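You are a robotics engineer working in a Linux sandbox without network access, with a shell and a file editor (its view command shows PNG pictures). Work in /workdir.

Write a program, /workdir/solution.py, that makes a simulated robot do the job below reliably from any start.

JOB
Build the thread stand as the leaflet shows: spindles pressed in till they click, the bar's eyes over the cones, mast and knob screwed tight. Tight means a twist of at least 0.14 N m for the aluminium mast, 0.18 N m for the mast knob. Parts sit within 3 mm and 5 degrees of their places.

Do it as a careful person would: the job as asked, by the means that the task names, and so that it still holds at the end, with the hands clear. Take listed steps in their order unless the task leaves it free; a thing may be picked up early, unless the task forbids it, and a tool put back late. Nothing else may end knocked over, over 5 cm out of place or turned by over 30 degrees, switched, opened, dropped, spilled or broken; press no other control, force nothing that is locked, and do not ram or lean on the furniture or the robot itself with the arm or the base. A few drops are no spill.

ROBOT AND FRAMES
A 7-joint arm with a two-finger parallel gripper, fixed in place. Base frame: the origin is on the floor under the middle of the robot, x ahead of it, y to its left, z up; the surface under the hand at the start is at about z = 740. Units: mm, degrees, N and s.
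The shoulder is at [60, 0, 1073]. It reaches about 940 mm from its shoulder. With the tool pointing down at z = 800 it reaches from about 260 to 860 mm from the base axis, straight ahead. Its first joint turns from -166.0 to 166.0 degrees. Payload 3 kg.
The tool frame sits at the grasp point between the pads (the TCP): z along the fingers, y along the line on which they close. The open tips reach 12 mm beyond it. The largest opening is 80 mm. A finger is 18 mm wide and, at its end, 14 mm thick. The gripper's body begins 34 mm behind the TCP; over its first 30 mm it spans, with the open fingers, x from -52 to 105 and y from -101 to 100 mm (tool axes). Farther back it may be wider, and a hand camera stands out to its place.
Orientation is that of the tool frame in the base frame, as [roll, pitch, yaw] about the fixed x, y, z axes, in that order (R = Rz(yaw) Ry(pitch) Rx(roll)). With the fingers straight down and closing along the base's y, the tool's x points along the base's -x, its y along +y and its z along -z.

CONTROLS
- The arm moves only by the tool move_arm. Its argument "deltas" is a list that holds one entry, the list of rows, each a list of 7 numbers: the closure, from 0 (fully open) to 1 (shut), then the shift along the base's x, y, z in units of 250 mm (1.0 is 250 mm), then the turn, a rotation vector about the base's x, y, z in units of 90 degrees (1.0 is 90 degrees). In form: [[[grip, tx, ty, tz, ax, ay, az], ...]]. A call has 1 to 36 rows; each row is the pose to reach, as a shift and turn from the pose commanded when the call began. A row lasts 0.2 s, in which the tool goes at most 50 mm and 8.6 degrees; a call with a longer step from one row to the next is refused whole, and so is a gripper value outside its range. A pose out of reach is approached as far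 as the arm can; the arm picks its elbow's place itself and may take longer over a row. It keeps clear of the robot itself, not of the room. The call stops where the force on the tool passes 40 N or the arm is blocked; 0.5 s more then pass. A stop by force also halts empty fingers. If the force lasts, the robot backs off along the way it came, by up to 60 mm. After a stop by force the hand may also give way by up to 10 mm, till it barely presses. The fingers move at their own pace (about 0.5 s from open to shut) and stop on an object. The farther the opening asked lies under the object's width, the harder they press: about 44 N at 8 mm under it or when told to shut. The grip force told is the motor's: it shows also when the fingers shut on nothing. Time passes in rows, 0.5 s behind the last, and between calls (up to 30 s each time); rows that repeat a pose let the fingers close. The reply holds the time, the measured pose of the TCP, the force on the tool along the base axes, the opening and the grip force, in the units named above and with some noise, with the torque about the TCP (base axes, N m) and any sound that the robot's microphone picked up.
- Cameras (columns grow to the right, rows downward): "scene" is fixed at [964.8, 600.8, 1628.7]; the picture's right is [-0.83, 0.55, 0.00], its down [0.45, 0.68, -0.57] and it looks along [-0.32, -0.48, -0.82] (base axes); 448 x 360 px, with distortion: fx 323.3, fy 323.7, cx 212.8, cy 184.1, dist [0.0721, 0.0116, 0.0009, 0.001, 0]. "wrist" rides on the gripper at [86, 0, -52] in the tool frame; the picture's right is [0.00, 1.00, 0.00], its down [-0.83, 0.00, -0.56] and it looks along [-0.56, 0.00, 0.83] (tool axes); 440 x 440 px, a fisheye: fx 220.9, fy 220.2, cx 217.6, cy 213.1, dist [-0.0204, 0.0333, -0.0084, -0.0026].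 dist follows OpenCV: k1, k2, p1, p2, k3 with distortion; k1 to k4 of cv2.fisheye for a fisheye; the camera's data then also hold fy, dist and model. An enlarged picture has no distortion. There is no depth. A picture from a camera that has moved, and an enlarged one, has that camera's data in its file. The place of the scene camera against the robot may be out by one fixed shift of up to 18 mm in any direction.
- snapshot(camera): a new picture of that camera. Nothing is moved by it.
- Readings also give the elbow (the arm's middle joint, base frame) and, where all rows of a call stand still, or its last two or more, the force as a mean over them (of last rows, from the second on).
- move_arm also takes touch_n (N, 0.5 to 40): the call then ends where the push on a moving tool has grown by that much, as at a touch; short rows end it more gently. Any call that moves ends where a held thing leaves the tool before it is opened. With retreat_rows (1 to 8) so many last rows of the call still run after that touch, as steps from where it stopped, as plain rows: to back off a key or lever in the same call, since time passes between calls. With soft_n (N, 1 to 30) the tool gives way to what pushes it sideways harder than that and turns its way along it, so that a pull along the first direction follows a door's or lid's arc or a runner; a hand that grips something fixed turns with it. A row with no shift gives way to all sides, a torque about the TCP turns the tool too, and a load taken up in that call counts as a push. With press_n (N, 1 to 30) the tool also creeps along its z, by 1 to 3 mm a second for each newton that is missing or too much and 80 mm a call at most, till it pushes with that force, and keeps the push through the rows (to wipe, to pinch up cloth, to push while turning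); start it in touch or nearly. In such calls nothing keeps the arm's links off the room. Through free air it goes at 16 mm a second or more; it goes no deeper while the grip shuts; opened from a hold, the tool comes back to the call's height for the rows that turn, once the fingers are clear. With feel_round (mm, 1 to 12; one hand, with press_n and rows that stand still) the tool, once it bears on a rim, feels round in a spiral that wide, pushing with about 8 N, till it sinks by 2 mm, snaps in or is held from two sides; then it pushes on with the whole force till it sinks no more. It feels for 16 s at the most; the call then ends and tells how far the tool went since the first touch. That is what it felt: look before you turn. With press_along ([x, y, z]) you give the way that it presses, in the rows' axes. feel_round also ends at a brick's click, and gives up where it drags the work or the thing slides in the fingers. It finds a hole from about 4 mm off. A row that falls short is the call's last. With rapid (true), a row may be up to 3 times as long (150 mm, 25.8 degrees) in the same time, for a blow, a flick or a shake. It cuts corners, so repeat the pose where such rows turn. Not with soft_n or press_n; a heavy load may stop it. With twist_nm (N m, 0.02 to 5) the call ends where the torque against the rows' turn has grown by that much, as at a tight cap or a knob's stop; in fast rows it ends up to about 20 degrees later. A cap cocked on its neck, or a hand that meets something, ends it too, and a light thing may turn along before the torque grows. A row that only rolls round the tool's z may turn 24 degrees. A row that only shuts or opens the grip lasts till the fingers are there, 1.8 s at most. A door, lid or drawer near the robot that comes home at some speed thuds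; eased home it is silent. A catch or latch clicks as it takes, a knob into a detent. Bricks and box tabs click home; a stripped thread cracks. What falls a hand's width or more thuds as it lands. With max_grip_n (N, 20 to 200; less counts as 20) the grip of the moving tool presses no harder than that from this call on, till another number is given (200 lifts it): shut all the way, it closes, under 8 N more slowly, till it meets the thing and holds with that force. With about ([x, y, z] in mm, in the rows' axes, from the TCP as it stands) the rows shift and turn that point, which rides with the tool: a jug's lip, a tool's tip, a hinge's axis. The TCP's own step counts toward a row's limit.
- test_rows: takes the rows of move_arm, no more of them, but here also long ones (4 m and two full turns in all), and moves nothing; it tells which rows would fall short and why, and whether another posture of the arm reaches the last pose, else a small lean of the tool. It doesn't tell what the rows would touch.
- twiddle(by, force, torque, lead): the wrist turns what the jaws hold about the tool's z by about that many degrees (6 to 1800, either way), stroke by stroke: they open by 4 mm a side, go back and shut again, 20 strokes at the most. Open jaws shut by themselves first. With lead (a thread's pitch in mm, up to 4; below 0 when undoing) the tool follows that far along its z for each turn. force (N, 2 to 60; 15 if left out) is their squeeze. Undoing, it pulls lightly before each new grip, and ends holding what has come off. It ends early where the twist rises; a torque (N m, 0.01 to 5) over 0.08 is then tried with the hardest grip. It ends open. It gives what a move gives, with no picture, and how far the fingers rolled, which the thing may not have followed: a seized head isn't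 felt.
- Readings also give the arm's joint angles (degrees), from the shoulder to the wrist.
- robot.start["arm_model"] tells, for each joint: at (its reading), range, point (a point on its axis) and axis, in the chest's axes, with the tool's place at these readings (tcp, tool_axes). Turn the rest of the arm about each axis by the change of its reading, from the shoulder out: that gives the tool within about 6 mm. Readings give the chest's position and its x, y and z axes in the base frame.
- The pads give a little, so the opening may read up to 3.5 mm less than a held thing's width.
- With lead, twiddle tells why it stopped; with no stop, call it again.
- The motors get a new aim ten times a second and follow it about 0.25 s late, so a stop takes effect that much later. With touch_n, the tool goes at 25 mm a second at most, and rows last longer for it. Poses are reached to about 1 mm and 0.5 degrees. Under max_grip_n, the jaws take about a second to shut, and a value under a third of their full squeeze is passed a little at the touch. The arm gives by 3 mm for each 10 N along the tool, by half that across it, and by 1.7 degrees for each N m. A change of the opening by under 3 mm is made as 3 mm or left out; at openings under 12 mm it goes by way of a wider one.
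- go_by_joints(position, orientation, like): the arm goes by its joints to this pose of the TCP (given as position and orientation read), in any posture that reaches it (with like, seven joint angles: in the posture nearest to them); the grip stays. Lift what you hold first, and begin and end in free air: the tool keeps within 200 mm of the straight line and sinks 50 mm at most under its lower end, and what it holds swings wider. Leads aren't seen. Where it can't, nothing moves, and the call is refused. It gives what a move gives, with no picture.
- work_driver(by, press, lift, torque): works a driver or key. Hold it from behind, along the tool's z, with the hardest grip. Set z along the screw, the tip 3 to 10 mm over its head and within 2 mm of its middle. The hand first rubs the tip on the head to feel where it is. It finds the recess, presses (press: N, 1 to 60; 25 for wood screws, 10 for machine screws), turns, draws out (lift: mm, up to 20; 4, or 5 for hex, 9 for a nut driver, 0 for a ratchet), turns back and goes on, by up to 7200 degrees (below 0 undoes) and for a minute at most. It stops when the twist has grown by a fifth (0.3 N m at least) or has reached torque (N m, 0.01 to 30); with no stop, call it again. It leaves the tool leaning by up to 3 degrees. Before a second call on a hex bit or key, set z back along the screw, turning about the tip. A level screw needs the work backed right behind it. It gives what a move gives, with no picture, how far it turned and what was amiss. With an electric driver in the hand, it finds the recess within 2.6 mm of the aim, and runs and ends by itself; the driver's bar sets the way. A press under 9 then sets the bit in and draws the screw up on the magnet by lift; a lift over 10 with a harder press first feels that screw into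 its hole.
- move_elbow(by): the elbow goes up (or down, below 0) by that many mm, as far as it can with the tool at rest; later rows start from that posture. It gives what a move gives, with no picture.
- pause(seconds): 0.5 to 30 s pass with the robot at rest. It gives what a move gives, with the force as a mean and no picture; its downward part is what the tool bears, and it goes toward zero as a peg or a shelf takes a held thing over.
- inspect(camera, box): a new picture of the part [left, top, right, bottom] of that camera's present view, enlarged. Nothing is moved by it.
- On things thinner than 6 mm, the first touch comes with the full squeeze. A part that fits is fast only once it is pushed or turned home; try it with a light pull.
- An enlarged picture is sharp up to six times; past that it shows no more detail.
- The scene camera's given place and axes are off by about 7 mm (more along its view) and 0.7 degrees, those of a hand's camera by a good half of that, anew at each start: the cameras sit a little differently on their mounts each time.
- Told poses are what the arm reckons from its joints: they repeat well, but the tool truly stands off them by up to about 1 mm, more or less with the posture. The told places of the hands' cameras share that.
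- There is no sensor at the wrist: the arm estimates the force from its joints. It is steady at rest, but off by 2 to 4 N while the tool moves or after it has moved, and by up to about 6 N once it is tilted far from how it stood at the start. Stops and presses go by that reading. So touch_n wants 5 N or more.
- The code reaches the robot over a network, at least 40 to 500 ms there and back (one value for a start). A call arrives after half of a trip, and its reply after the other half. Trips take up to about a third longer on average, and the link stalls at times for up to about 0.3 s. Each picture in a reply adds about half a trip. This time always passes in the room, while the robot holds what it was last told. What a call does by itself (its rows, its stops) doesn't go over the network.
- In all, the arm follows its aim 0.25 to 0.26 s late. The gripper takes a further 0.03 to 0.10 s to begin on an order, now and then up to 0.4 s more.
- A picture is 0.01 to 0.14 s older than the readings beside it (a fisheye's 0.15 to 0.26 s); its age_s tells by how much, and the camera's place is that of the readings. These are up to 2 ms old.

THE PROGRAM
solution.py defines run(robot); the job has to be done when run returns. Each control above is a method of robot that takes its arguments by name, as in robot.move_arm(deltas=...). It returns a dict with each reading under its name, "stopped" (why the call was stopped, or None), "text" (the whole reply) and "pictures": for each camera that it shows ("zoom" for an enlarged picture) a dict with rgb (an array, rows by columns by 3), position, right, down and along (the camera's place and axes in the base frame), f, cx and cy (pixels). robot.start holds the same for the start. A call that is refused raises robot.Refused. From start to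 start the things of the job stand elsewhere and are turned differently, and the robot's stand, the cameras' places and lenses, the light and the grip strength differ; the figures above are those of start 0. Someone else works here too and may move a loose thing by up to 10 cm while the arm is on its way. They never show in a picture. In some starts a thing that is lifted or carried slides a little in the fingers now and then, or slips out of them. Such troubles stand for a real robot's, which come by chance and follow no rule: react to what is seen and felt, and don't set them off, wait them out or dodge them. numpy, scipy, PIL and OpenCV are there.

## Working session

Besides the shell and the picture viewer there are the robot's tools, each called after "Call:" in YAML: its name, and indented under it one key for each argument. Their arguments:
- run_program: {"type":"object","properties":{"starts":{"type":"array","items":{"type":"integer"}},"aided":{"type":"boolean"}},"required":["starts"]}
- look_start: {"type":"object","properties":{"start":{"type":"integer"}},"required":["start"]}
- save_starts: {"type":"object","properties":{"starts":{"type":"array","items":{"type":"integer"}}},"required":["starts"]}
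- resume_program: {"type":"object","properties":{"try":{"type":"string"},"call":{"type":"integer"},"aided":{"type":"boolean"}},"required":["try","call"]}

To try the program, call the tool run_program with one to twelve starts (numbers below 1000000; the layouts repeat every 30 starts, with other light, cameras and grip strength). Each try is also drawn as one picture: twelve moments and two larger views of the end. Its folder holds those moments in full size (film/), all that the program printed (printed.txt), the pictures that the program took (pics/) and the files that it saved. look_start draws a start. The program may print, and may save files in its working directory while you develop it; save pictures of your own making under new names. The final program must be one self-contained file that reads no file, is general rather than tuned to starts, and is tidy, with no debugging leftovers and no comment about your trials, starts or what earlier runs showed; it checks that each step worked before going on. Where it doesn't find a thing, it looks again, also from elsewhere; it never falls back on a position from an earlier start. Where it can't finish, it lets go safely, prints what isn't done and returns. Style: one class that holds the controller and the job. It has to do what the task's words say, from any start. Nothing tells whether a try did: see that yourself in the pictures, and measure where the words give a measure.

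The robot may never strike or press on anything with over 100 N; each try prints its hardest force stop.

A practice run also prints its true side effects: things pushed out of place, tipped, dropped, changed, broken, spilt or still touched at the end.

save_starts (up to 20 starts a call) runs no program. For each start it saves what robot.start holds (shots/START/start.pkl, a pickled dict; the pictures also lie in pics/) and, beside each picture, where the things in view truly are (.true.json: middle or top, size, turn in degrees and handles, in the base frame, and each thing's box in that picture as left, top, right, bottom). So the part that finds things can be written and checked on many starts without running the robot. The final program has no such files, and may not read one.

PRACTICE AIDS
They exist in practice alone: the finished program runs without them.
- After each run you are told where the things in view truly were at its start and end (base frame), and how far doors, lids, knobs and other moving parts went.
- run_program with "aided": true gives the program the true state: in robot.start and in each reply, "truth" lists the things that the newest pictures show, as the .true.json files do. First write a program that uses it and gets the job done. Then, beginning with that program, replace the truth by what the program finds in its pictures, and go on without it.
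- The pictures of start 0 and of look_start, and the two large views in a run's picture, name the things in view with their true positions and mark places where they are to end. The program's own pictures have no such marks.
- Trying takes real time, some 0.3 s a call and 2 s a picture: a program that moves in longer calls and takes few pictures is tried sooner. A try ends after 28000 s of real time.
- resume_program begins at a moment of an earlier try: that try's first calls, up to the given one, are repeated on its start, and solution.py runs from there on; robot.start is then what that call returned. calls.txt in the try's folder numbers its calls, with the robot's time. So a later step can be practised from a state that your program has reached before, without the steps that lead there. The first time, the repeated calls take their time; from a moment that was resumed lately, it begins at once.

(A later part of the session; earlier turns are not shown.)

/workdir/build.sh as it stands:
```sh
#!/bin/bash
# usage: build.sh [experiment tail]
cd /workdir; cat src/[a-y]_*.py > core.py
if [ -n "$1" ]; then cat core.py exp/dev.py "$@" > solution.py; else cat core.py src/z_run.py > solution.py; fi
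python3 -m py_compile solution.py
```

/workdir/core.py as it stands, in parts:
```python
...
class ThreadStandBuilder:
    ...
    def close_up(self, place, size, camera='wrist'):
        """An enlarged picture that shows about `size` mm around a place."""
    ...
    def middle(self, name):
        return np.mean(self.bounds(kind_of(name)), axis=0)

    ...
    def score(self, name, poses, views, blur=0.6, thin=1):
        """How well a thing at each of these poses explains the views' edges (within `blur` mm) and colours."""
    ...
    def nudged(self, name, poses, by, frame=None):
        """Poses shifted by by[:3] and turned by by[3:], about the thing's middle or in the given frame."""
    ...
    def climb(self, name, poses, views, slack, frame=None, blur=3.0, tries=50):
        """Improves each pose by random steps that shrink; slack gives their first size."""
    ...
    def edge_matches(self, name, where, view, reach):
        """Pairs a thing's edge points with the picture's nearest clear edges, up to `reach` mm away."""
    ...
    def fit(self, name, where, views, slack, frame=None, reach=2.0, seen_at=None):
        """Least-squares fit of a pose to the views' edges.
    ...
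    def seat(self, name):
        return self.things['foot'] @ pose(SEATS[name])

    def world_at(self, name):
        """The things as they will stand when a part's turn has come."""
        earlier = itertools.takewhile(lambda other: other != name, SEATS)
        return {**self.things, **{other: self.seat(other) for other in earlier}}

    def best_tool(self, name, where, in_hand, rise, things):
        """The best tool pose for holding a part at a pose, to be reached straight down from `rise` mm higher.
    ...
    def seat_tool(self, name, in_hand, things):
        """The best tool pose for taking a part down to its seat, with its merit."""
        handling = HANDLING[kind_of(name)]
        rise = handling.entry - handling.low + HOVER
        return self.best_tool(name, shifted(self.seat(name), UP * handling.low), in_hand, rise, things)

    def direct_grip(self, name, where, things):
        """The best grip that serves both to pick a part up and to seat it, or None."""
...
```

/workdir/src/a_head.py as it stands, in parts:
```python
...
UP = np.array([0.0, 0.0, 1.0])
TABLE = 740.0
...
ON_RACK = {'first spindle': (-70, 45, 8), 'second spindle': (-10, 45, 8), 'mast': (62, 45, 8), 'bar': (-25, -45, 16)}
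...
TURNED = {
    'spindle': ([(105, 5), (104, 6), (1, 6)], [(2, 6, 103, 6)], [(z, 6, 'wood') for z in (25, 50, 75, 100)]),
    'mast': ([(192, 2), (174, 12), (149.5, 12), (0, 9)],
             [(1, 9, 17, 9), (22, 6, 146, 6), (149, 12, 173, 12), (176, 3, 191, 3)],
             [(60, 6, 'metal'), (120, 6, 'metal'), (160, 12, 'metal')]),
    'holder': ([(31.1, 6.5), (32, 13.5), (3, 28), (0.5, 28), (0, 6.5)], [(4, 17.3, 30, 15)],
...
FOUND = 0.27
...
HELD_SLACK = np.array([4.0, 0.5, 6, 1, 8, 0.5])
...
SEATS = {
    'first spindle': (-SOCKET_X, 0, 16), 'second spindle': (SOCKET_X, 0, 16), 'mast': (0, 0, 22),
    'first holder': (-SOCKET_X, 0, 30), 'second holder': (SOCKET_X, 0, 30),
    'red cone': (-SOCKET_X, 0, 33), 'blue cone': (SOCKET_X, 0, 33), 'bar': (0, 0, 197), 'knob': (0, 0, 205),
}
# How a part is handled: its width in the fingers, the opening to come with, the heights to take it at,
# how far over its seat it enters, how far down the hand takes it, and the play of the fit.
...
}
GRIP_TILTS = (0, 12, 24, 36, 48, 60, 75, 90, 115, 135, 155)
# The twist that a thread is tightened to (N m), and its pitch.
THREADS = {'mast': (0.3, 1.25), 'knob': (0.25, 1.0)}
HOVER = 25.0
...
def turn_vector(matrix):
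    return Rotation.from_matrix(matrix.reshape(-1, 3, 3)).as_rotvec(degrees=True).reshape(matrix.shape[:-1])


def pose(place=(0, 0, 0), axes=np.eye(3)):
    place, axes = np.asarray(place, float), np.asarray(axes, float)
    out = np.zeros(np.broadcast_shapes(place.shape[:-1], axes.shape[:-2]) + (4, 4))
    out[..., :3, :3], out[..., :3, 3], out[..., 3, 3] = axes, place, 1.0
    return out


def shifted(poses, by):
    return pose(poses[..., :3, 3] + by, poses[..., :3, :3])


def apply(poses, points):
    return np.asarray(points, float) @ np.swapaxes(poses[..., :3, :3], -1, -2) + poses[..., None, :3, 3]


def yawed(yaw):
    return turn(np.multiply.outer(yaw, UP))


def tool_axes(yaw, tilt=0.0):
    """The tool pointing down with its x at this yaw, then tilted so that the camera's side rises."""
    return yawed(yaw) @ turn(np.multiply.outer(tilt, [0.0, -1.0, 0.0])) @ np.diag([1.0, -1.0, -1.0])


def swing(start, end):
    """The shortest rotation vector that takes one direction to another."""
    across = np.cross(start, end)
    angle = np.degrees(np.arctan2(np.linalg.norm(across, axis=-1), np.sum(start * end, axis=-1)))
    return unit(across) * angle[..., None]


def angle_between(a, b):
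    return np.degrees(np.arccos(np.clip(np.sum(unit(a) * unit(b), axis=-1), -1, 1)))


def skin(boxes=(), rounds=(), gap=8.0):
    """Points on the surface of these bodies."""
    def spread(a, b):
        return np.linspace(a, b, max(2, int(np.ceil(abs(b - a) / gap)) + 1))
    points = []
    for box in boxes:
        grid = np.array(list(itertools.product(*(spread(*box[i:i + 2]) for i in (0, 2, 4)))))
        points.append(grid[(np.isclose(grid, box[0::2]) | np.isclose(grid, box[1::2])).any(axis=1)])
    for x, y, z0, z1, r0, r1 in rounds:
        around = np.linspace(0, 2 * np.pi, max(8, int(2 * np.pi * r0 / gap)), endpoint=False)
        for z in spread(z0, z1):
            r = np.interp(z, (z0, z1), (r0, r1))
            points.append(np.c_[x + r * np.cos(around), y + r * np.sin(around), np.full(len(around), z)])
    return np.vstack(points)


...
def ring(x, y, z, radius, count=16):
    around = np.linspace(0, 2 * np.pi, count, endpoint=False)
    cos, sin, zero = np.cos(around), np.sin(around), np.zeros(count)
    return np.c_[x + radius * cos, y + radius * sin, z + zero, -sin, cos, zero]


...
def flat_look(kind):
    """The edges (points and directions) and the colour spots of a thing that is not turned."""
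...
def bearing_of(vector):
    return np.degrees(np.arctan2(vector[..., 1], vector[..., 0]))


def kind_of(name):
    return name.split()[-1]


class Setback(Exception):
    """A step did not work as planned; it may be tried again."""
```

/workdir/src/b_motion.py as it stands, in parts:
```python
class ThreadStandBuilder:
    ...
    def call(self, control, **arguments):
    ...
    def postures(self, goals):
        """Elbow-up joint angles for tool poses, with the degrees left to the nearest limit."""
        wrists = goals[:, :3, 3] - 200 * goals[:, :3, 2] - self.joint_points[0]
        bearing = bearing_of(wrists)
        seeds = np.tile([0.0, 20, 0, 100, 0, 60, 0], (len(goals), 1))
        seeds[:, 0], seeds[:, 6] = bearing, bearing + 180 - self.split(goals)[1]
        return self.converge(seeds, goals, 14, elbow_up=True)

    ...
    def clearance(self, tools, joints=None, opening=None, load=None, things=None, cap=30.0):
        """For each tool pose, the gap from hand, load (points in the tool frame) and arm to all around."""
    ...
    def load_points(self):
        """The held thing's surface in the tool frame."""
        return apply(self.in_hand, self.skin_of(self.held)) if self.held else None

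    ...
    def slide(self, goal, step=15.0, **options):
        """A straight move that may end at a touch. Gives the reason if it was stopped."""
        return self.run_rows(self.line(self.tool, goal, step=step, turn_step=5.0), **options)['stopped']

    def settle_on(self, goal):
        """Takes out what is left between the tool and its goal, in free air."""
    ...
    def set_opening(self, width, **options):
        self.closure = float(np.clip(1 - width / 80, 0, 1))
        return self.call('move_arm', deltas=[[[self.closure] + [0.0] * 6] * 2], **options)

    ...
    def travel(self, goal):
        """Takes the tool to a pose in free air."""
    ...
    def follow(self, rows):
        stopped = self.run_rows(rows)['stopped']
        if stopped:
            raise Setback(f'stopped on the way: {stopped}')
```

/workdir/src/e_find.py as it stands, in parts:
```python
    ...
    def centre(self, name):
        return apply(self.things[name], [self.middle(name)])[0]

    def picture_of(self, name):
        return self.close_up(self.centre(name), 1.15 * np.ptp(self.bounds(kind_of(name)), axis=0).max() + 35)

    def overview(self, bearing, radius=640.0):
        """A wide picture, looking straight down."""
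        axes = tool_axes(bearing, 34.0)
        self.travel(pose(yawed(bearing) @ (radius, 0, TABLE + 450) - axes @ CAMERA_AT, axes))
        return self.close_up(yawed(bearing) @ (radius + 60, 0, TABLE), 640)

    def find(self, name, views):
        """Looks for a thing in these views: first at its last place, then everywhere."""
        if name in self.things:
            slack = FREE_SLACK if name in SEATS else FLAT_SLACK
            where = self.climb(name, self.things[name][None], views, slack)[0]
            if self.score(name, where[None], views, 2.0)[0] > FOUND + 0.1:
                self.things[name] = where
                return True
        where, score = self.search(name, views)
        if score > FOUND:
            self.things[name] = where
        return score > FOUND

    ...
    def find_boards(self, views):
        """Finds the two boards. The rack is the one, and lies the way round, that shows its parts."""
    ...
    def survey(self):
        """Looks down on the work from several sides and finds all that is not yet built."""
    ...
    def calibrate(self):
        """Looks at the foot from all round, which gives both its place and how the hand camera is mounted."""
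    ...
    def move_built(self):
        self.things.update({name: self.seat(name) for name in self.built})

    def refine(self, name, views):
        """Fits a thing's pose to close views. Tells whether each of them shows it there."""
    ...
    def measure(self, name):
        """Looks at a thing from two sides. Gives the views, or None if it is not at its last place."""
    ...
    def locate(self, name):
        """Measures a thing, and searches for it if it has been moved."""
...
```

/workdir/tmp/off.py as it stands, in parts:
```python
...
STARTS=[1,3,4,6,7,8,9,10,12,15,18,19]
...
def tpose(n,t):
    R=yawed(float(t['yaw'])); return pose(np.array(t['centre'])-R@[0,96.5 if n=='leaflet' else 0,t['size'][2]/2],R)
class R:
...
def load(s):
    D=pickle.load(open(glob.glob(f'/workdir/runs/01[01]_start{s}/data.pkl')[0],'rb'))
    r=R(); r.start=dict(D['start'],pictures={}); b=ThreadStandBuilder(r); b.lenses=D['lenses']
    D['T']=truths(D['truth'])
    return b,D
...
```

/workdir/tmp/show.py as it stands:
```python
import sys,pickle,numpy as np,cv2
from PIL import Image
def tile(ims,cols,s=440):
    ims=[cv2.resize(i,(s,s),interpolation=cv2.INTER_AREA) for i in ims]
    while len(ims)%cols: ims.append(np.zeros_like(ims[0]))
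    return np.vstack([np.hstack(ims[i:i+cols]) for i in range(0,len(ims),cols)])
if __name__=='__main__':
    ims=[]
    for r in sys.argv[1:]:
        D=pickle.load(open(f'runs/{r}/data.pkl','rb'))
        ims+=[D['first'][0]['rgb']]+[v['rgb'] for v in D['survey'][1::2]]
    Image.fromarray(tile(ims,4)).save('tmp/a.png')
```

```bash
cd /workdir; python3 - <<'E'
s=open('src/a_head.py').read()
a=s.index("# How a part is handled"); b=s.index("GRIP_TILTS")
s=s[:a]+'''# How a part is handled: its width in the fingers, the opening to come with and the heights to take it at; then,
# as heights over its seat, where it enters, where it is surely in and where the hand stops; last, the fit's play.
Handling = namedtuple('Handling', 'width opening heights entry inside low play')
HANDLING = {
    'spindle': Handling(12, 26, (85, 78), 14, 7, 1.3, 1.8),
    'mast': Handling(24, 38, (168,), 13, 8.5, 5, 1.4),
    'holder': Handling(31, 47, (28, 32, 22), 91, 75, 37, 1.8),
    'cone': Handling(40, 56, (86, 77, 94, 60), 88, 15, 0, 3.5),
    'bar': Handling(20, 34, (13.5, 15.5), 17, 9, 0, 1.1),
    'knob': Handling(29, 42, (15, 17.5, 10), 9, 7.9, 6.5, 1.1),
}
'''+s[b:]
open('src/a_head.py','w').write(s)
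s=open('src/e_find.py').read()
s=s.replace('''        self.things[name] = where
        self.move_built()
        return True
''','''        if angle_between(where[:3, 2], UP) < (8 if name == 'knob' else 3.5):
            where = self.nudged(name, where, np.r_[0, 0, 0, swing(where[:3, 2], UP)])
        self.things[name] = where
        self.move_built()
        return True
''')
open('src/e_find.py','w').write(s)
E
cat > src/g_handle.py <<'E'

    # ------------------------------------------------------------------ handling parts

    def rise(self, height):
        self.follow(self.line(self.tool, shifted(self.tool, height * UP), step=15.0))

    def holding(self):
        return self.held is not None and self.opening > 0.45 * HANDLING[kind_of(self.held)].width

    def take(self, name, tool, in_hand, views=()):
        """Comes straight down on a part and grips it. With the views it was measured in, it looks once more."""
        handling = HANDLING[kind_of(name)]
        self.set_opening(handling.opening)
        self.travel(shifted(tool, 2 * HOVER * UP))
        if views:
            planned, before = tool, self.things[name]
            seen = self.refine(name, [*views, self.picture_of(name)])
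            tool = self.things[name] @ np.linalg.inv(before) @ tool
            if not seen or not near(planned, tool, 4, 10):
                raise Setback(f'the {name} has been moved')
        self.settle_on(shifted(tool, 2 * HOVER * UP))
        self.slide(tool, step=5.0, touch_n=10)
        if not near(self.tool, tool, 2.5, 2):
            raise Setback(f'the fingers met something at the {name}')
        self.set_opening(0)
        if not handling.width - 7 < self.opening < handling.opening - 3:
            raise Setback(f'the {name} is not in the fingers')
        self.held, self.in_hand = name, in_hand

    def let_go(self, height=2 * HOVER):
        name, self.held = self.held, None
        self.set_opening(HANDLING[kind_of(name)].opening)
        self.rise(height)

    def check_hold(self):
        """Looks at the held part, and takes note if it has shifted in the fingers."""
        name, tool = self.held, self.tool
        if not self.holding():
            raise Setback(f'the {name} has slipped out')
        views, expected = [self.picture_of(name)], tool @ self.in_hand
        along = self.fit(name, expected, views, (0, 0, 2, 0, 0, 0), tool)
        free = self.climb(name, np.array([expected] * 4), views, HELD_SLACK, tool)[0]
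        free = self.fit(name, free, views, HELD_SLACK, tool)
        scores = [self.score(name, where[None], views, 0.3)[0] for where in (along, free)]
        centred = kind_of(name) in TURNED and scores[0] > 0.85 * scores[1]
        if max(scores) < 0.6 * FOUND:
            raise Setback(f'the {name} does not show in the hand')
        self.in_hand = np.linalg.inv(tool) @ (along if centred else free)

    def check_foot(self):
        """Sees whether the foot stands where it did, if enough of it shows from here."""
        view = self.close_up(self.centre('foot'), 230)
        shown = self.edge_matches('foot', self.things['foot'], view, 1.0)
        if shown and len(shown[0]) > 0.3 * len(flat_look('foot')[0]) and not self.refine('foot', [view]):
            self.locate('foot')

    def bring(self, name):
        """Carries the held part over its seat. Gives the tool's pose for taking it down there."""
        handling = HANDLING[kind_of(name)]
        for _ in range(4):
            best = self.seat_tool(name, self.in_hand, self.things)
            if best is None:
                self.put_aside()
                raise Setback(f'the {name} needs another grip')
            on_foot = np.linalg.inv(self.things['foot']) @ best[1] @ self.in_hand
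            hover = shifted(best[1], (handling.entry - handling.low + HOVER) * UP)
            self.travel(hover)
            self.check_foot()
            self.check_hold()
            goal = self.things['foot'] @ on_foot @ np.linalg.inv(self.in_hand)
            if near(goal, best[1], 4, 4) and near(self.tool, hover, 3, 3):
                return goal
        raise Setback(f'the {name} does not keep still in the hand')

    def lower(self, name, goal):
        """Takes the held part down into its fit; where it lands on the rim, it tries round about."""
        handling = HANDLING[kind_of(name)]
        depth = handling.entry - handling.low
        asides = [np.zeros(3), *ring(0, 0, 0, handling.play, 6)[:, :3], *ring(0, 0, 0, 1.9 * handling.play, 9)[:, :3]]
        for aside in asides:
            above = shifted(goal, aside + (depth + 5) * UP)
            self.follow(above[None] if near(self.tool, above, 15, 5) else self.line(self.tool, above, step=15.0))
            self.settle_on(above)
            self.slide(shifted(goal, aside - 4 * UP), step=2.0 if depth < 20 else 3.5, touch_n=10)
            if not self.holding():
                raise Setback(f'the {name} has slipped out')
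            if self.tool[2, 3] - goal[2, 3] + handling.low < handling.inside:
                return
            self.rise(max(0, above[2, 3] - self.tool[2, 3]))
        raise Setback(f'the {name} does not go into its place')

    def grip_in_line(self, name):
        """Takes a part that stands in its fit anew, if the tool is not in line with it."""
        if angle_between(self.tool[:3, 2], -UP) < 2.5 and np.hypot(*(self.tool - self.seat(name))[:2, 3]) < 2.5:
            return
        handling = HANDLING[kind_of(name)]
        self.let_go()
        self.things[name] = shifted(self.seat(name), handling.low * UP)
        in_hand = np.linalg.inv(pose((0, 0, handling.heights[0]), tool_axes(0.0)))
        best = self.best_tool(name, self.things[name], in_hand, 2 * HOVER, self.things)
        if best is None:
            raise Setback(f'the {name} cannot be taken from above')
        self.take(name, best[1], in_hand)

    def press_home(self, name):
        """Pushes the held spindle down till it clicks."""
        self.heard, start = '', self.tool
        for force in (22, 30, 36):
            self.slide(shifted(self.tool, -0.4 * force * UP), step=1.0, touch_n=force)
            self.slide(pose(np.r_[start[:2, 3], self.tool[2, 3] + 0.5], start[:3, :3]))
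            if 'snap' in self.heard or 'click' in self.heard:
                return
        self.let_go()
        raise Setback(f'the {name} has not clicked')

    def screw_tight(self, name):
        """Turns the held part down its thread till the twist is reached."""
        torque, pitch = THREADS[name]
        end = self.tool[2, 3] - HANDLING[name].low
        self.held = None
        for _ in range(5):
            stopped = self.call('twiddle', by=1800, force=20, torque=torque, lead=pitch)['stopped'] or ''
            if 'twist' in stopped or self.tool[2, 3] < end - 3:
                break
        tight = 'twist' in stopped and abs(self.tool[2, 3] - end) < 2
        self.set_opening(HANDLING[name].opening)
        self.rise(2 * HOVER)
        if not tight:
            raise Setback(f'the {name} has not come tight')

    def put_aside(self):
        """Puts the held part down at a free place, from where it can be taken and seated."""
        parking = self.parking(self.held, [self.in_hand])
        if parking is None:
            raise Setback(f'there is no place for the {self.held}')
        self.put_down(parking[1])

    def put_down(self, tool):
        where = tool @ self.in_hand
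        self.travel(shifted(tool, HOVER * UP))
        self.check_hold()
        tool = where @ np.linalg.inv(self.in_hand)
        self.follow(self.line(self.tool, shifted(tool, 12 * UP), step=15.0))
        self.slide(shifted(tool, -3 * UP), step=2.0, touch_n=8)
        self.let_go()

    def set_aside(self, name):
        """Moves a part to a better place, if it can be picked up. Tells whether it did."""
        views = self.locate(name)
        grips = sorted(self.grips(name, self.things[name], self.things), key=lambda grip: -grip[0])
        parking = self.parking(name, [in_hand for _, _, in_hand in grips[:8]])
        if parking is None:
            return False
        self.take(name, *grips[parking[0]][1:], views)
        self.rise(2 * HOVER)
        self.put_down(parking[1])
        return True

    def fetch(self, name):
        """Picks a part up with a grip that can seat it, after moving it or what is in the way, if need be."""
        for _ in range(4):
            views = self.locate(name)
            grip = self.direct_grip(name, self.things[name], self.things)
            if grip:
                self.take(name, *grip[1:], views)
                return self.rise(2 * HOVER)
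            others = [other for other in SEATS if other in self.things and other not in (name, *self.built)
                      and kind_of(other) not in ('spindle', 'mast')]
            others.sort(key=lambda other: np.linalg.norm(self.centre(other) - self.centre(name)))
            if not any(self.set_aside(part) for part in [name] + others[:2]):
                break
        raise Setback(f'the {name} cannot be gripped')
E
cat > src/h_job.py <<'E'

    # ------------------------------------------------------------------ the job

    def off_seat(self, name):
        """How far a part is seen from its seat, in mm and degrees, or None if it is not seen there."""
        built, self.built = self.built, [other for other in self.built if other != name]
        self.things[name] = seat = self.seat(name)
        try:
            if not self.measure(name):
                return None
        finally:
            self.built = built
        miss = np.linalg.inv(seat) @ self.things[name]
        angle = angle_between(miss[:3, 2], UP)
        if name == 'bar':
            angle = max(angle, abs((bearing_of(miss[:3, 0]) + 90) % 180 - 90))
        return np.linalg.norm(apply(miss, [self.middle(name)]) - self.middle(name)), angle

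    def mount(self, name):
        """One step of the leaflet."""
        kind = kind_of(name)
        if self.held != name:
            self.fetch(name)
        self.lower(name, self.bring(name))
        if kind in ('spindle', 'mast', 'knob'):
            self.grip_in_line(name)
        if name in THREADS:
            return self.screw_tight(name)
        if kind == 'spindle':
            self.press_home(name)
            return self.let_go()
        self.let_go(HANDLING[kind].entry - HANDLING[kind].low + HOVER)
        miss = self.off_seat(name)
        if miss is None or miss[0] > 2.8 or miss[1] > 3.5:
            raise Setback(f'the {name} does not sit in its place')

    def prepare(self):
        """Finds everything, and moves the parts that the half-built stand would put out of reach."""
        if not self.calibrated:
            self.survey()
            self.calibrate()
        for name in SEATS:
            if name in self.things and not self.direct_grip(name, self.things[name], self.world_at(name)):
                self.set_aside(name)

    def recover(self):
        """Gets the hand free after a setback. A part that is still held stays in it."""
        if self.held and not self.holding():
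            del self.things[self.held]
            self.held = None
        if not self.held and self.opening < 60:
            self.set_opening(self.opening + 10)
        if self.clearance(self.tool[None], load=self.load_points())[0] < 15 and self.floor == TABLE:
            self.slide(shifted(self.tool, 2 * HOVER * UP), step=5.0, touch_n=20)

    def attempt(self, step, *arguments, tries=5):
        """Runs a step, and again after each setback. Tells whether it worked."""
        for _ in range(tries):
            try:
                step(*arguments)
                return True
            except (Setback, self.robot.Refused) as setback:
                print(f'Setback: {setback}.')
                self.recover()
        return False

    def finish(self):
        if self.held:
            self.put_aside()
        self.overview(bearing_of(self.centre('foot')))

    def run(self):
        self.attempt(self.prepare)
        for name in SEATS if self.calibrated else ():
            if not self.attempt(self.mount, name):
                break
            self.built.append(name)
            self.move_built()
        if self.calibrated:
            self.attempt(self.finish, tries=2)
        left = [name for name in SEATS if name not in self.built]
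        print('Not done: ' + ', '.join(left) + '.' if left else 'The thread stand is built.')
E
cat > src/z_run.py <<'E'


def run(robot):
    ThreadStandBuilder(robot).run()
E
python3 - <<'E'
s=open('src/a_head.py').read()
s=s.replace('''def skin(boxes''','''def near(a, b, distance, angle):
    return (np.linalg.norm(a[:3, 3] - b[:3, 3]) < distance
            and np.linalg.norm(turn_vector(a[:3, :3] @ b[:3, :3].T)) < angle)


def skin(boxes''')
open('src/a_head.py','w').write(s)
E
./build.sh exp/e4.py
cat > tmp/t6.py <<'E'
from off import *
import os
cal=pickle.load(open('cal.pkl','rb'))
for s in [int(a) for a in sys.argv[1:]] or STARTS:
    b,D=load(s); V=D['survey'][1::2]; T=D['T']; b.camera_error=cal[s][0]; b.floor=TABLE; b.overviews=V
    if os.path.exists(f'w{s}.pkl'): b.things=pickle.load(open(f'w{s}.pkl','rb'))
    else:
        b.find('leaflet',V+[D['first'][0]]); b.find('foot',V); b.find_boards(V)
        for n in SEATS:
            if kind_of(n) not in('spindle','mast'): b.find(n,V)
        print(s,{n:(round(float(np.linalg.norm(b.centre(n)-min((t['centre'] for k,t in T.items() if kind_of(k)==kind_of(n)),key=lambda c:np.linalg.norm(b.centre(n)-c),default=0)))),round(float(angle_between(b.things[n][:3,2],UP)))) for n in b.things})
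        for n in SEATS:
            if n=='knob' and b.things[n][2,2]<0: b.things[n]=b.things[n]@pose([0,0,16],np.diag([1.,-1,-1]))
            w=b.things[n]
            if angle_between(w[:3,2],UP)<(12 if n=='knob' else 6):
                w=b.nudged(n,w,np.r_[0,0,0,swing(w[:3,2],UP)]); w[2,3]=min((740,748,756),key=lambda z:abs(z-w[2,3])); b.things[n]=w
        pickle.dump(b.things,open(f'w{s}.pkl','wb'))
    line=f'{s:2d}'; t0=time.time()
    for n in SEATS:
        g=b.direct_grip(n,b.things[n],b.world_at(n))
        if g:
            G=np.linalg.inv(g[2]); line+=f" |{n[:3]}{kind_of(n)[0]} {g[0]:.0f} h{G[2,3]:.0f} t{angle_between(G[:3,2],-UP):.0f}"
        else:
            grips=sorted(b.grips(n,b.things[n],b.things),key=lambda g:-g[0]); p=b.parking(n,[g[2] for g in grips[:8]])
            line+=f" |{n} NONE grips{len(grips)} park{p and (p[0],(p[1]@grips[p[0]][2])[:3,2:].T.round(1).tolist())}"
    print(line,round(time.time()-t0),flush=True)
E
cd tmp; python3 t6.py 1 3 4 6 7 8 > o1 & python3 t6.py 9 10 12 15 18 19 > o2; wait; cat o1 o2
```

```text
1 {'leaflet': (1, 0), 'foot': (1, 0), 'rack': (1, 0), 'first spindle': (2, 0), 'second spindle': (1, 0), 'mast': (1, 0), 'bar': (1, 0), 'tray': (1, 0), 'first holder': (1, 1), 'second holder': (3, 12), 'red cone': (1, 92), 'blue cone': (5, 0), 'knob': (2, 11)}
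 1 |firs 76 h85 t0 |secs 76 h85 t0 |masm 78 h168 t0 |firh 79 h28 t0 |sech 80 h28 t0 |redc 62 h86 t36 |bluc 80 h86 t0 |barb 75 h14 t0 |knok 71 h15 t0 11
3 {'leaflet': (1, 0), 'foot': (1, 0), 'rack': (1, 0), 'first spindle': (1, 0), 'second spindle': (1, 0), 'mast': (0, 0), 'bar': (1, 1), 'tray': (1146, 0), 'first holder': (1, 2), 'second holder': (1, 13), 'red cone': (7, 1), 'blue cone': (8, 2), 'knob': (2, 11)}
 3 |firs 76 h85 t0 |secs 75 h85 t0 |masm 78 h168 t0 |firh 79 h28 t0 |sech 79 h28 t0 |redc 79 h86 t0 |blue cone NONE grips23 park(0, [[-0.0, -0.0, 1.0], [789.6, 368.6, 748.0]]) |bar NONE grips0 parkNone |knok 72 h15 t0 38
4 {'leaflet': (3, 0), 'foot': (3, 0), 'rack': (4, 0), 'first spindle': (5, 0), 'second spindle': (4, 0), 'mast': (4, 0), 'bar': (4, 3), 'tray': (334, 0), 'first holder': (4, 2), 'second holder': (3, 6), 'red cone': (3, 0), 'blue cone': (4, 100), 'knob': (6, 5)}
 4 |firs 66 h85 t12 |secs 76 h85 t0 |masm 75 h168 t0 |firh 71 h28 t12 |sech 71 h28 t12 |redc 70 h86 t12 |bluc 45 h77 t90 |barb 70 h16 t0 |knok 69 h15 t0 22
6 {'leaflet': (1, 0), 'foot': (1, 0), 'rack': (1, 0), 'first spindle': (1, 0), 'second spindle': (1, 0), 'mast': (1, 0), 'bar': (2, 3), 'tray': (351, 0), 'first holder': (2, 14), 'second holder': (1, 1), 'red cone': (3, 3), 'blue cone': (3, 97), 'knob': (1, 5)}
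 6 |firs 76 h85 t0 |secs 76 h85 t0 |masm 68 h168 t12 |firh 78 h28 t0 |sech 81 h28 t0 |redc 79 h86 t0 |blue cone NONE grips0 parkNone |bar NONE grips0 parkNone |knok 61 h18 t12 16
7 {'leaflet': (1, 0), 'foot': (2, 0), 'rack': (1, 0), 'first spindle': (1, 0), 'second spindle': (1, 0), 'mast': (1, 0), 'bar': (2, 1), 'tray': (331, 0), 'first holder': (2, 2), 'second holder': (2, 2), 'red cone': (1, 1), 'blue cone': (5, 2), 'knob': (3, 7)}
 7 |firs 76 h85 t0 |secs 76 h85 t0 |masm 78 h168 t0 |firh 81 h28 t0 |sech 79 h28 t0 |redc 80 h86 t0 |bluc 79 h86 t0 |barb 76 h14 t0 |knok 72 h15 t0 6
8 {'leaflet': (2, 0), 'foot': (1, 0), 'rack': (1, 0), 'first spindle': (2, 0), 'second spindle': (2, 0), 'mast': (1, 0), 'bar': (2, 1), 'tray': (40, 0), 'first holder': (2, 10), 'second holder': (2, 1), 'red cone': (2, 1), 'blue cone': (5, 1), 'knob': (10, 2)}
 8 |firs 76 h85 t0 |secs 76 h85 t0 |masm 78 h168 t0 |firh 78 h28 t0 |sech 80 h28 t0 |redc 79 h86 t0 |bluc 80 h86 t0 |barb 76 h14 t0 |knob NONE grips0 parkNone 9
9 {'leaflet': (1, 0), 'foot': (1, 0), 'rack': (1, 0), 'first spindle': (1, 0), 'second spindle': (1, 0), 'mast': (1, 0), 'bar': (1, 3), 'tray': (1, 0), 'first holder': (2, 2), 'second holder': (1, 2), 'red cone': (3, 92), 'blue cone': (3, 1), 'knob': (4, 21)}
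 9 |firs 76 h85 t0 |secs 76 h85 t0 |masm 78 h168 t0 |firh 80 h28 t0 |sech 80 h28 t0 |red cone NONE grips0 parkNone |bluc 79 h86 t0 |barb 76 h14 t0 |knob NONE grips0 parkNone 18
10 {'leaflet': (1, 0), 'foot': (1, 0), 'rack': (1, 0), 'first spindle': (1, 0), 'second spindle': (1, 0), 'mast': (1, 0), 'bar': (1, 0), 'tray': (325, 0), 'first holder': (1, 2), 'second holder': (0, 9), 'red cone': (1, 1), 'blue cone': (0, 94), 'knob': (2, 6)}
10 |firs 76 h85 t0 |secs 76 h85 t0 |masm 78 h168 t0 |firh 80 h28 t0 |sech 80 h28 t0 |redc 79 h86 t0 |blue cone NONE grips0 parkNone |barb 76 h14 t0 |knok 72 h15 t0 15
12 {'leaflet': (1, 0), 'foot': (1, 0), 'tray': (1, 0), 'other tray': (347, 0), 'first holder': (2, 0), 'second holder': (1, 2), 'red cone': (1, 1), 'blue cone': (3, 1), 'bar': (1, 1), 'knob': (2, 13)}Traceback (most recent call last):
  File "/workdir/tmp/t6.py", line 14, in <module>
    w=b.things[n]
      ~~~~~~~~^^^
KeyError: 'first spindle'
```

```bash
cd /workdir/tmp; cat > t7.py <<'E'
from off import *
def diag(b,n,things,where=None):
    where=things[n] if where is None else where; H=HANDLING[kind_of(n)]
    print(n,'r',np.hypot(*where[:2,3]).round(),'z',where[2,3].round(1),'axis',where[:3,2],'leaflet local',apply(np.linalg.inv(things['leaflet']),apply(where,[[0,0,0],[0,0,100]])).round())
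    for tilt in (0,24,-24,48,-48,75,-75,90,-90):
        ih=np.linalg.inv(pose((0,0,H.heights[0]),tool_axes(0.,float(tilt))))
        yaws=np.arange(0,360,5. if kind_of(n) in TURNED else 180.); T=where@pose(axes=yawed(yaws))@np.linalg.inv(ih); T=T[T[:,2,2]<0.05]
        if not len(T): continue
        q,room=b.postures(T); g={k:b.clearance(T,q,H.opening,things={k:v}) for k,v in things.items()}; g['table']=b.clearance(T,q,H.opening,things={})
        m=np.min(list(g.values()),0); i=np.argmax(np.minimum(m,5)+np.minimum(room,8)); print('  ',tilt,'room',room[i].round(),q[i].round(),{k:v[i].round(1).item() for k,v in g.items() if v[i]<5 and (k=='table' or v[i]<g['table'][i])})
if __name__=='__main__':
  for s,n in ((3,'bar'),(6,'bar'),(6,'blue cone'),(9,'red cone'),(10,'blue cone')):
    b,D=load(s); b.floor=TABLE; b.things=pickle.load(open(f'w{s}.pkl','rb')); print(s,end=' '); diag(b,n,b.world_at(n))
  b,D=load(12); V=D['survey'][1::2]; b.camera_error=pickle.load(open('cal.pkl','rb'))[12][0]; b.find('leaflet',V); R=tpose('rack',D['T']['rack'])
  print([b.score(name,(R@pose(place))[None],V,4.) for name,place in ON_RACK.items()]); b.find('tray',V); b.find('other tray',V); print(b.things['other tray'],R)
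E
python3 t7.py
```

```text
3 bar r 832.0 z 756.0 axis [-0. -0.  1.] leaflet local [[ 209. -193.   16.]
 [ 209. -193.  116.]]
   0 room -6.0 [ 60.  81.   0.  30.   0.  69. -81.] {'leaflet': -12.4}
   24 room 4.0 [55. 77.  0. 40. 27. 64. 82.] {'leaflet': -15.3}
   -24 room 4.0 [ 55.  77.   0.  40.  27.  64. -98.] {'leaflet': -15.3}
   48 room -90.0 [50. 90.  0. 21. 50. 77. 73.] {'leaflet': -46.1, 'mast': -6.3, 'bar': -0.3}
   -48 room -90.0 [  50.   90.    0.   21.   50.   77. -107.] {'leaflet': -46.1, 'table': -16.6}
   75 room -90.0 [ 75.  92.   0.  23. -64. 105. -58.] {'leaflet': -50.4, 'table': -8.6}
   -75 room -90.0 [ 75.  92.   0.  23. -64. 105. 122.] {'table': -61.6}
   90 room -90.0 [ 76.  95.   0.  24. -76. 113. -58.] {'leaflet': -40.2, 'table': -22.5}
   -90 room -90.0 [ 76.  95.   0.  24. -76. 113. 122.] {'table': -78.5}
6 bar r 871.0 z 756.0 axis [-0. -0.  1.] leaflet local [[ 186. -222.   16.]
 [ 186. -222.  116.]]
   0 room -90.0 [ 69.  87.   0.  18.   0.  74. 114.] {'leaflet': -21.1}
   24 room -90.0 [65. 84.  0. 27. 25. 62. 99.] {'leaflet': -23.7}
   -24 room -90.0 [ 65.  77.   0.  41.  26.  57. -83.] {'leaflet': -20.6}
   48 room -90.0 [62. 73.  0. 51. 58. 55. 72.] {'leaflet': -0.2, 'bar': -0.3}
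   -48 room -90.0 [  62.   73.    0.   51.   58.   55. -107.] {'table': -16.6}
   75 room -90.0 [58. 92.  0. 26. 82. 72. 65.] {'leaflet': -64.7, 'second spindle': -26.9, 'mast': -10.2, 'second holder': -10.3, 'blue cone': -42.6, 'table': -8.6}
   -75 room -90.0 [  58.   91.    0.   28.   82.   72. -116.] {'table': -61.6}
   90 room -90.0 [ 84.  98.   0.  10. -60. 127. -55.] {'leaflet': -75.9, 'table': -22.5}
   -90 room -90.0 [ 84.  98.   0.  10. -60. 127. 125.] {'table': -78.5}
6 blue cone r 678.0 z 765.6 axis [-0.91  0.39 -0.12] leaflet local [[-223.  -48.   26.]
 [-129.  -17.   14.]]
   24 room 26.0 [ 65.  63.   0.  87. -71.  94.  93.] {'leaflet': -91.5, 'table': -77.7}
   -24 room 36.0 [ 65.  63.   0.  87. -71.  94. -87.] {'leaflet': -91.7, 'table': -77.5}
   48 room 8.0 [ 59.  50.   0.  98. -57.  70. 111.] {'leaflet': -53.9, 'table': -33.8}
   -48 room 47.0 [ 59.  52.   0.  94. -55.  75. -73.] {'leaflet': -38.2, 'table': -35.4}
   75 room 25.0 [ 53.  48.   0.  94. -30.  65.  94.] {'leaflet': -19.0, 'red cone': -21.4, 'table': -17.6}
   -75 room 51.0 [ 53.  48.   0.  94. -30.  65. -86.] {'leaflet': -19.0, 'red cone': -21.4, 'table': -17.6}
   90 room 35.0 [ 49.  46.   0.  96. -15.  60.  84.] {'leaflet': -19.7, 'red cone': -21.2, 'table': -13.6}
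   -90 room 53.0 [ 49.  46.   0.  96. -15.  60. -96.] {'leaflet': -19.7, 'red cone': -21.9, 'table': -13.6}
9 red cone r 598.0 z 761.0 axis [-1.   -0.06 -0.03] leaflet local [[-262.  -53.   21.]
 [-272.   47.   18.]]
   0 room 35.0 [-54.  47.   0. 139. 122.  95.  -3.] {'leaflet': -45.4, 'table': -39.2}
   24 room 37.0 [ -52.   38.    0.  137.  106.   72. -130.] {'table': -53.7}
   -24 room 35.0 [-50.  35.   0. 139. 114.  68.  34.] {'leaflet': -35.2, 'table': -32.6}
   48 room 39.0 [ -44.   31.    0.  135.   91.   51. -120.] {'table': -26.2}
   -48 room 39.0 [-44.  31.   0. 135.  91.  51.  60.] {'table': -26.2}
   75 room 44.0 [-40.  30.   0. 130.  54.  45. -87.] {'table': -15.9}
   -75 room 26.0 [-40.  30.   0. 130.  54.  45.  93.] {'table': -15.9}
   90 room 50.0 [-38.  32.   0. 124.  33.  50. -70.] {'table': -14.4}
   -90 room 9.0 [-38.  32.   0. 124.  33.  50. 110.] {'table': -14.4}
10 blue cone r 581.0 z 765.6 axis [-0.62  0.78 -0.07] leaflet local [[-90. -88.  26.]
 [-10. -28.  19.]]
   24 room 11.0 [   4.   34.    0.  143. -117.   69. -198.] {'leaflet': -81.7, 'table': -64.9}
   -24 room 36.0 [   7.   38.    0.  138. -104.   74.  -45.] {'leaflet': -77.6, 'table': -50.4}
   48 room 8.0 [  -8.   26.    0.  142. -121.   39. -201.] {'leaflet': -55.9, 'table': -23.4}
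   -48 room 38.0 [  1.  31.   0. 136. -88.  55. -59.] {'leaflet': -31.0, 'table': -30.0}
   75 room 28.0 [ -5.  30.   0. 131. -55.  48.  91.] {'leaflet': -19.4, 'table': -16.4}
   -75 room 38.0 [ -9.  27.   0. 136. -60.  36. -84.] {'table': -10.7}
   90 room 39.0 [-12.  27.   0. 135. -34.  32.  71.] {'table': -6.2}
   -90 room 39.0 [ -12.   27.    0.  135.  -34.   32. -109.] {'table': -6.2}
[array([0.19]), array([0.18]), array([0.17]), array([0.5])]
[[  0.71  -0.7    0.   660.13]
 [  0.7    0.71   0.    10.36]
 [  0.     0.     1.   740.  ]
 [  0.     0.     0.     1.  ]] [[ -0.59  -0.81   0.   262.  ]
 [  0.81  -0.59   0.   698.  ]
 [  0.     0.     1.   740.  ]
 [  0.     0.     0.     1.  ]]
```

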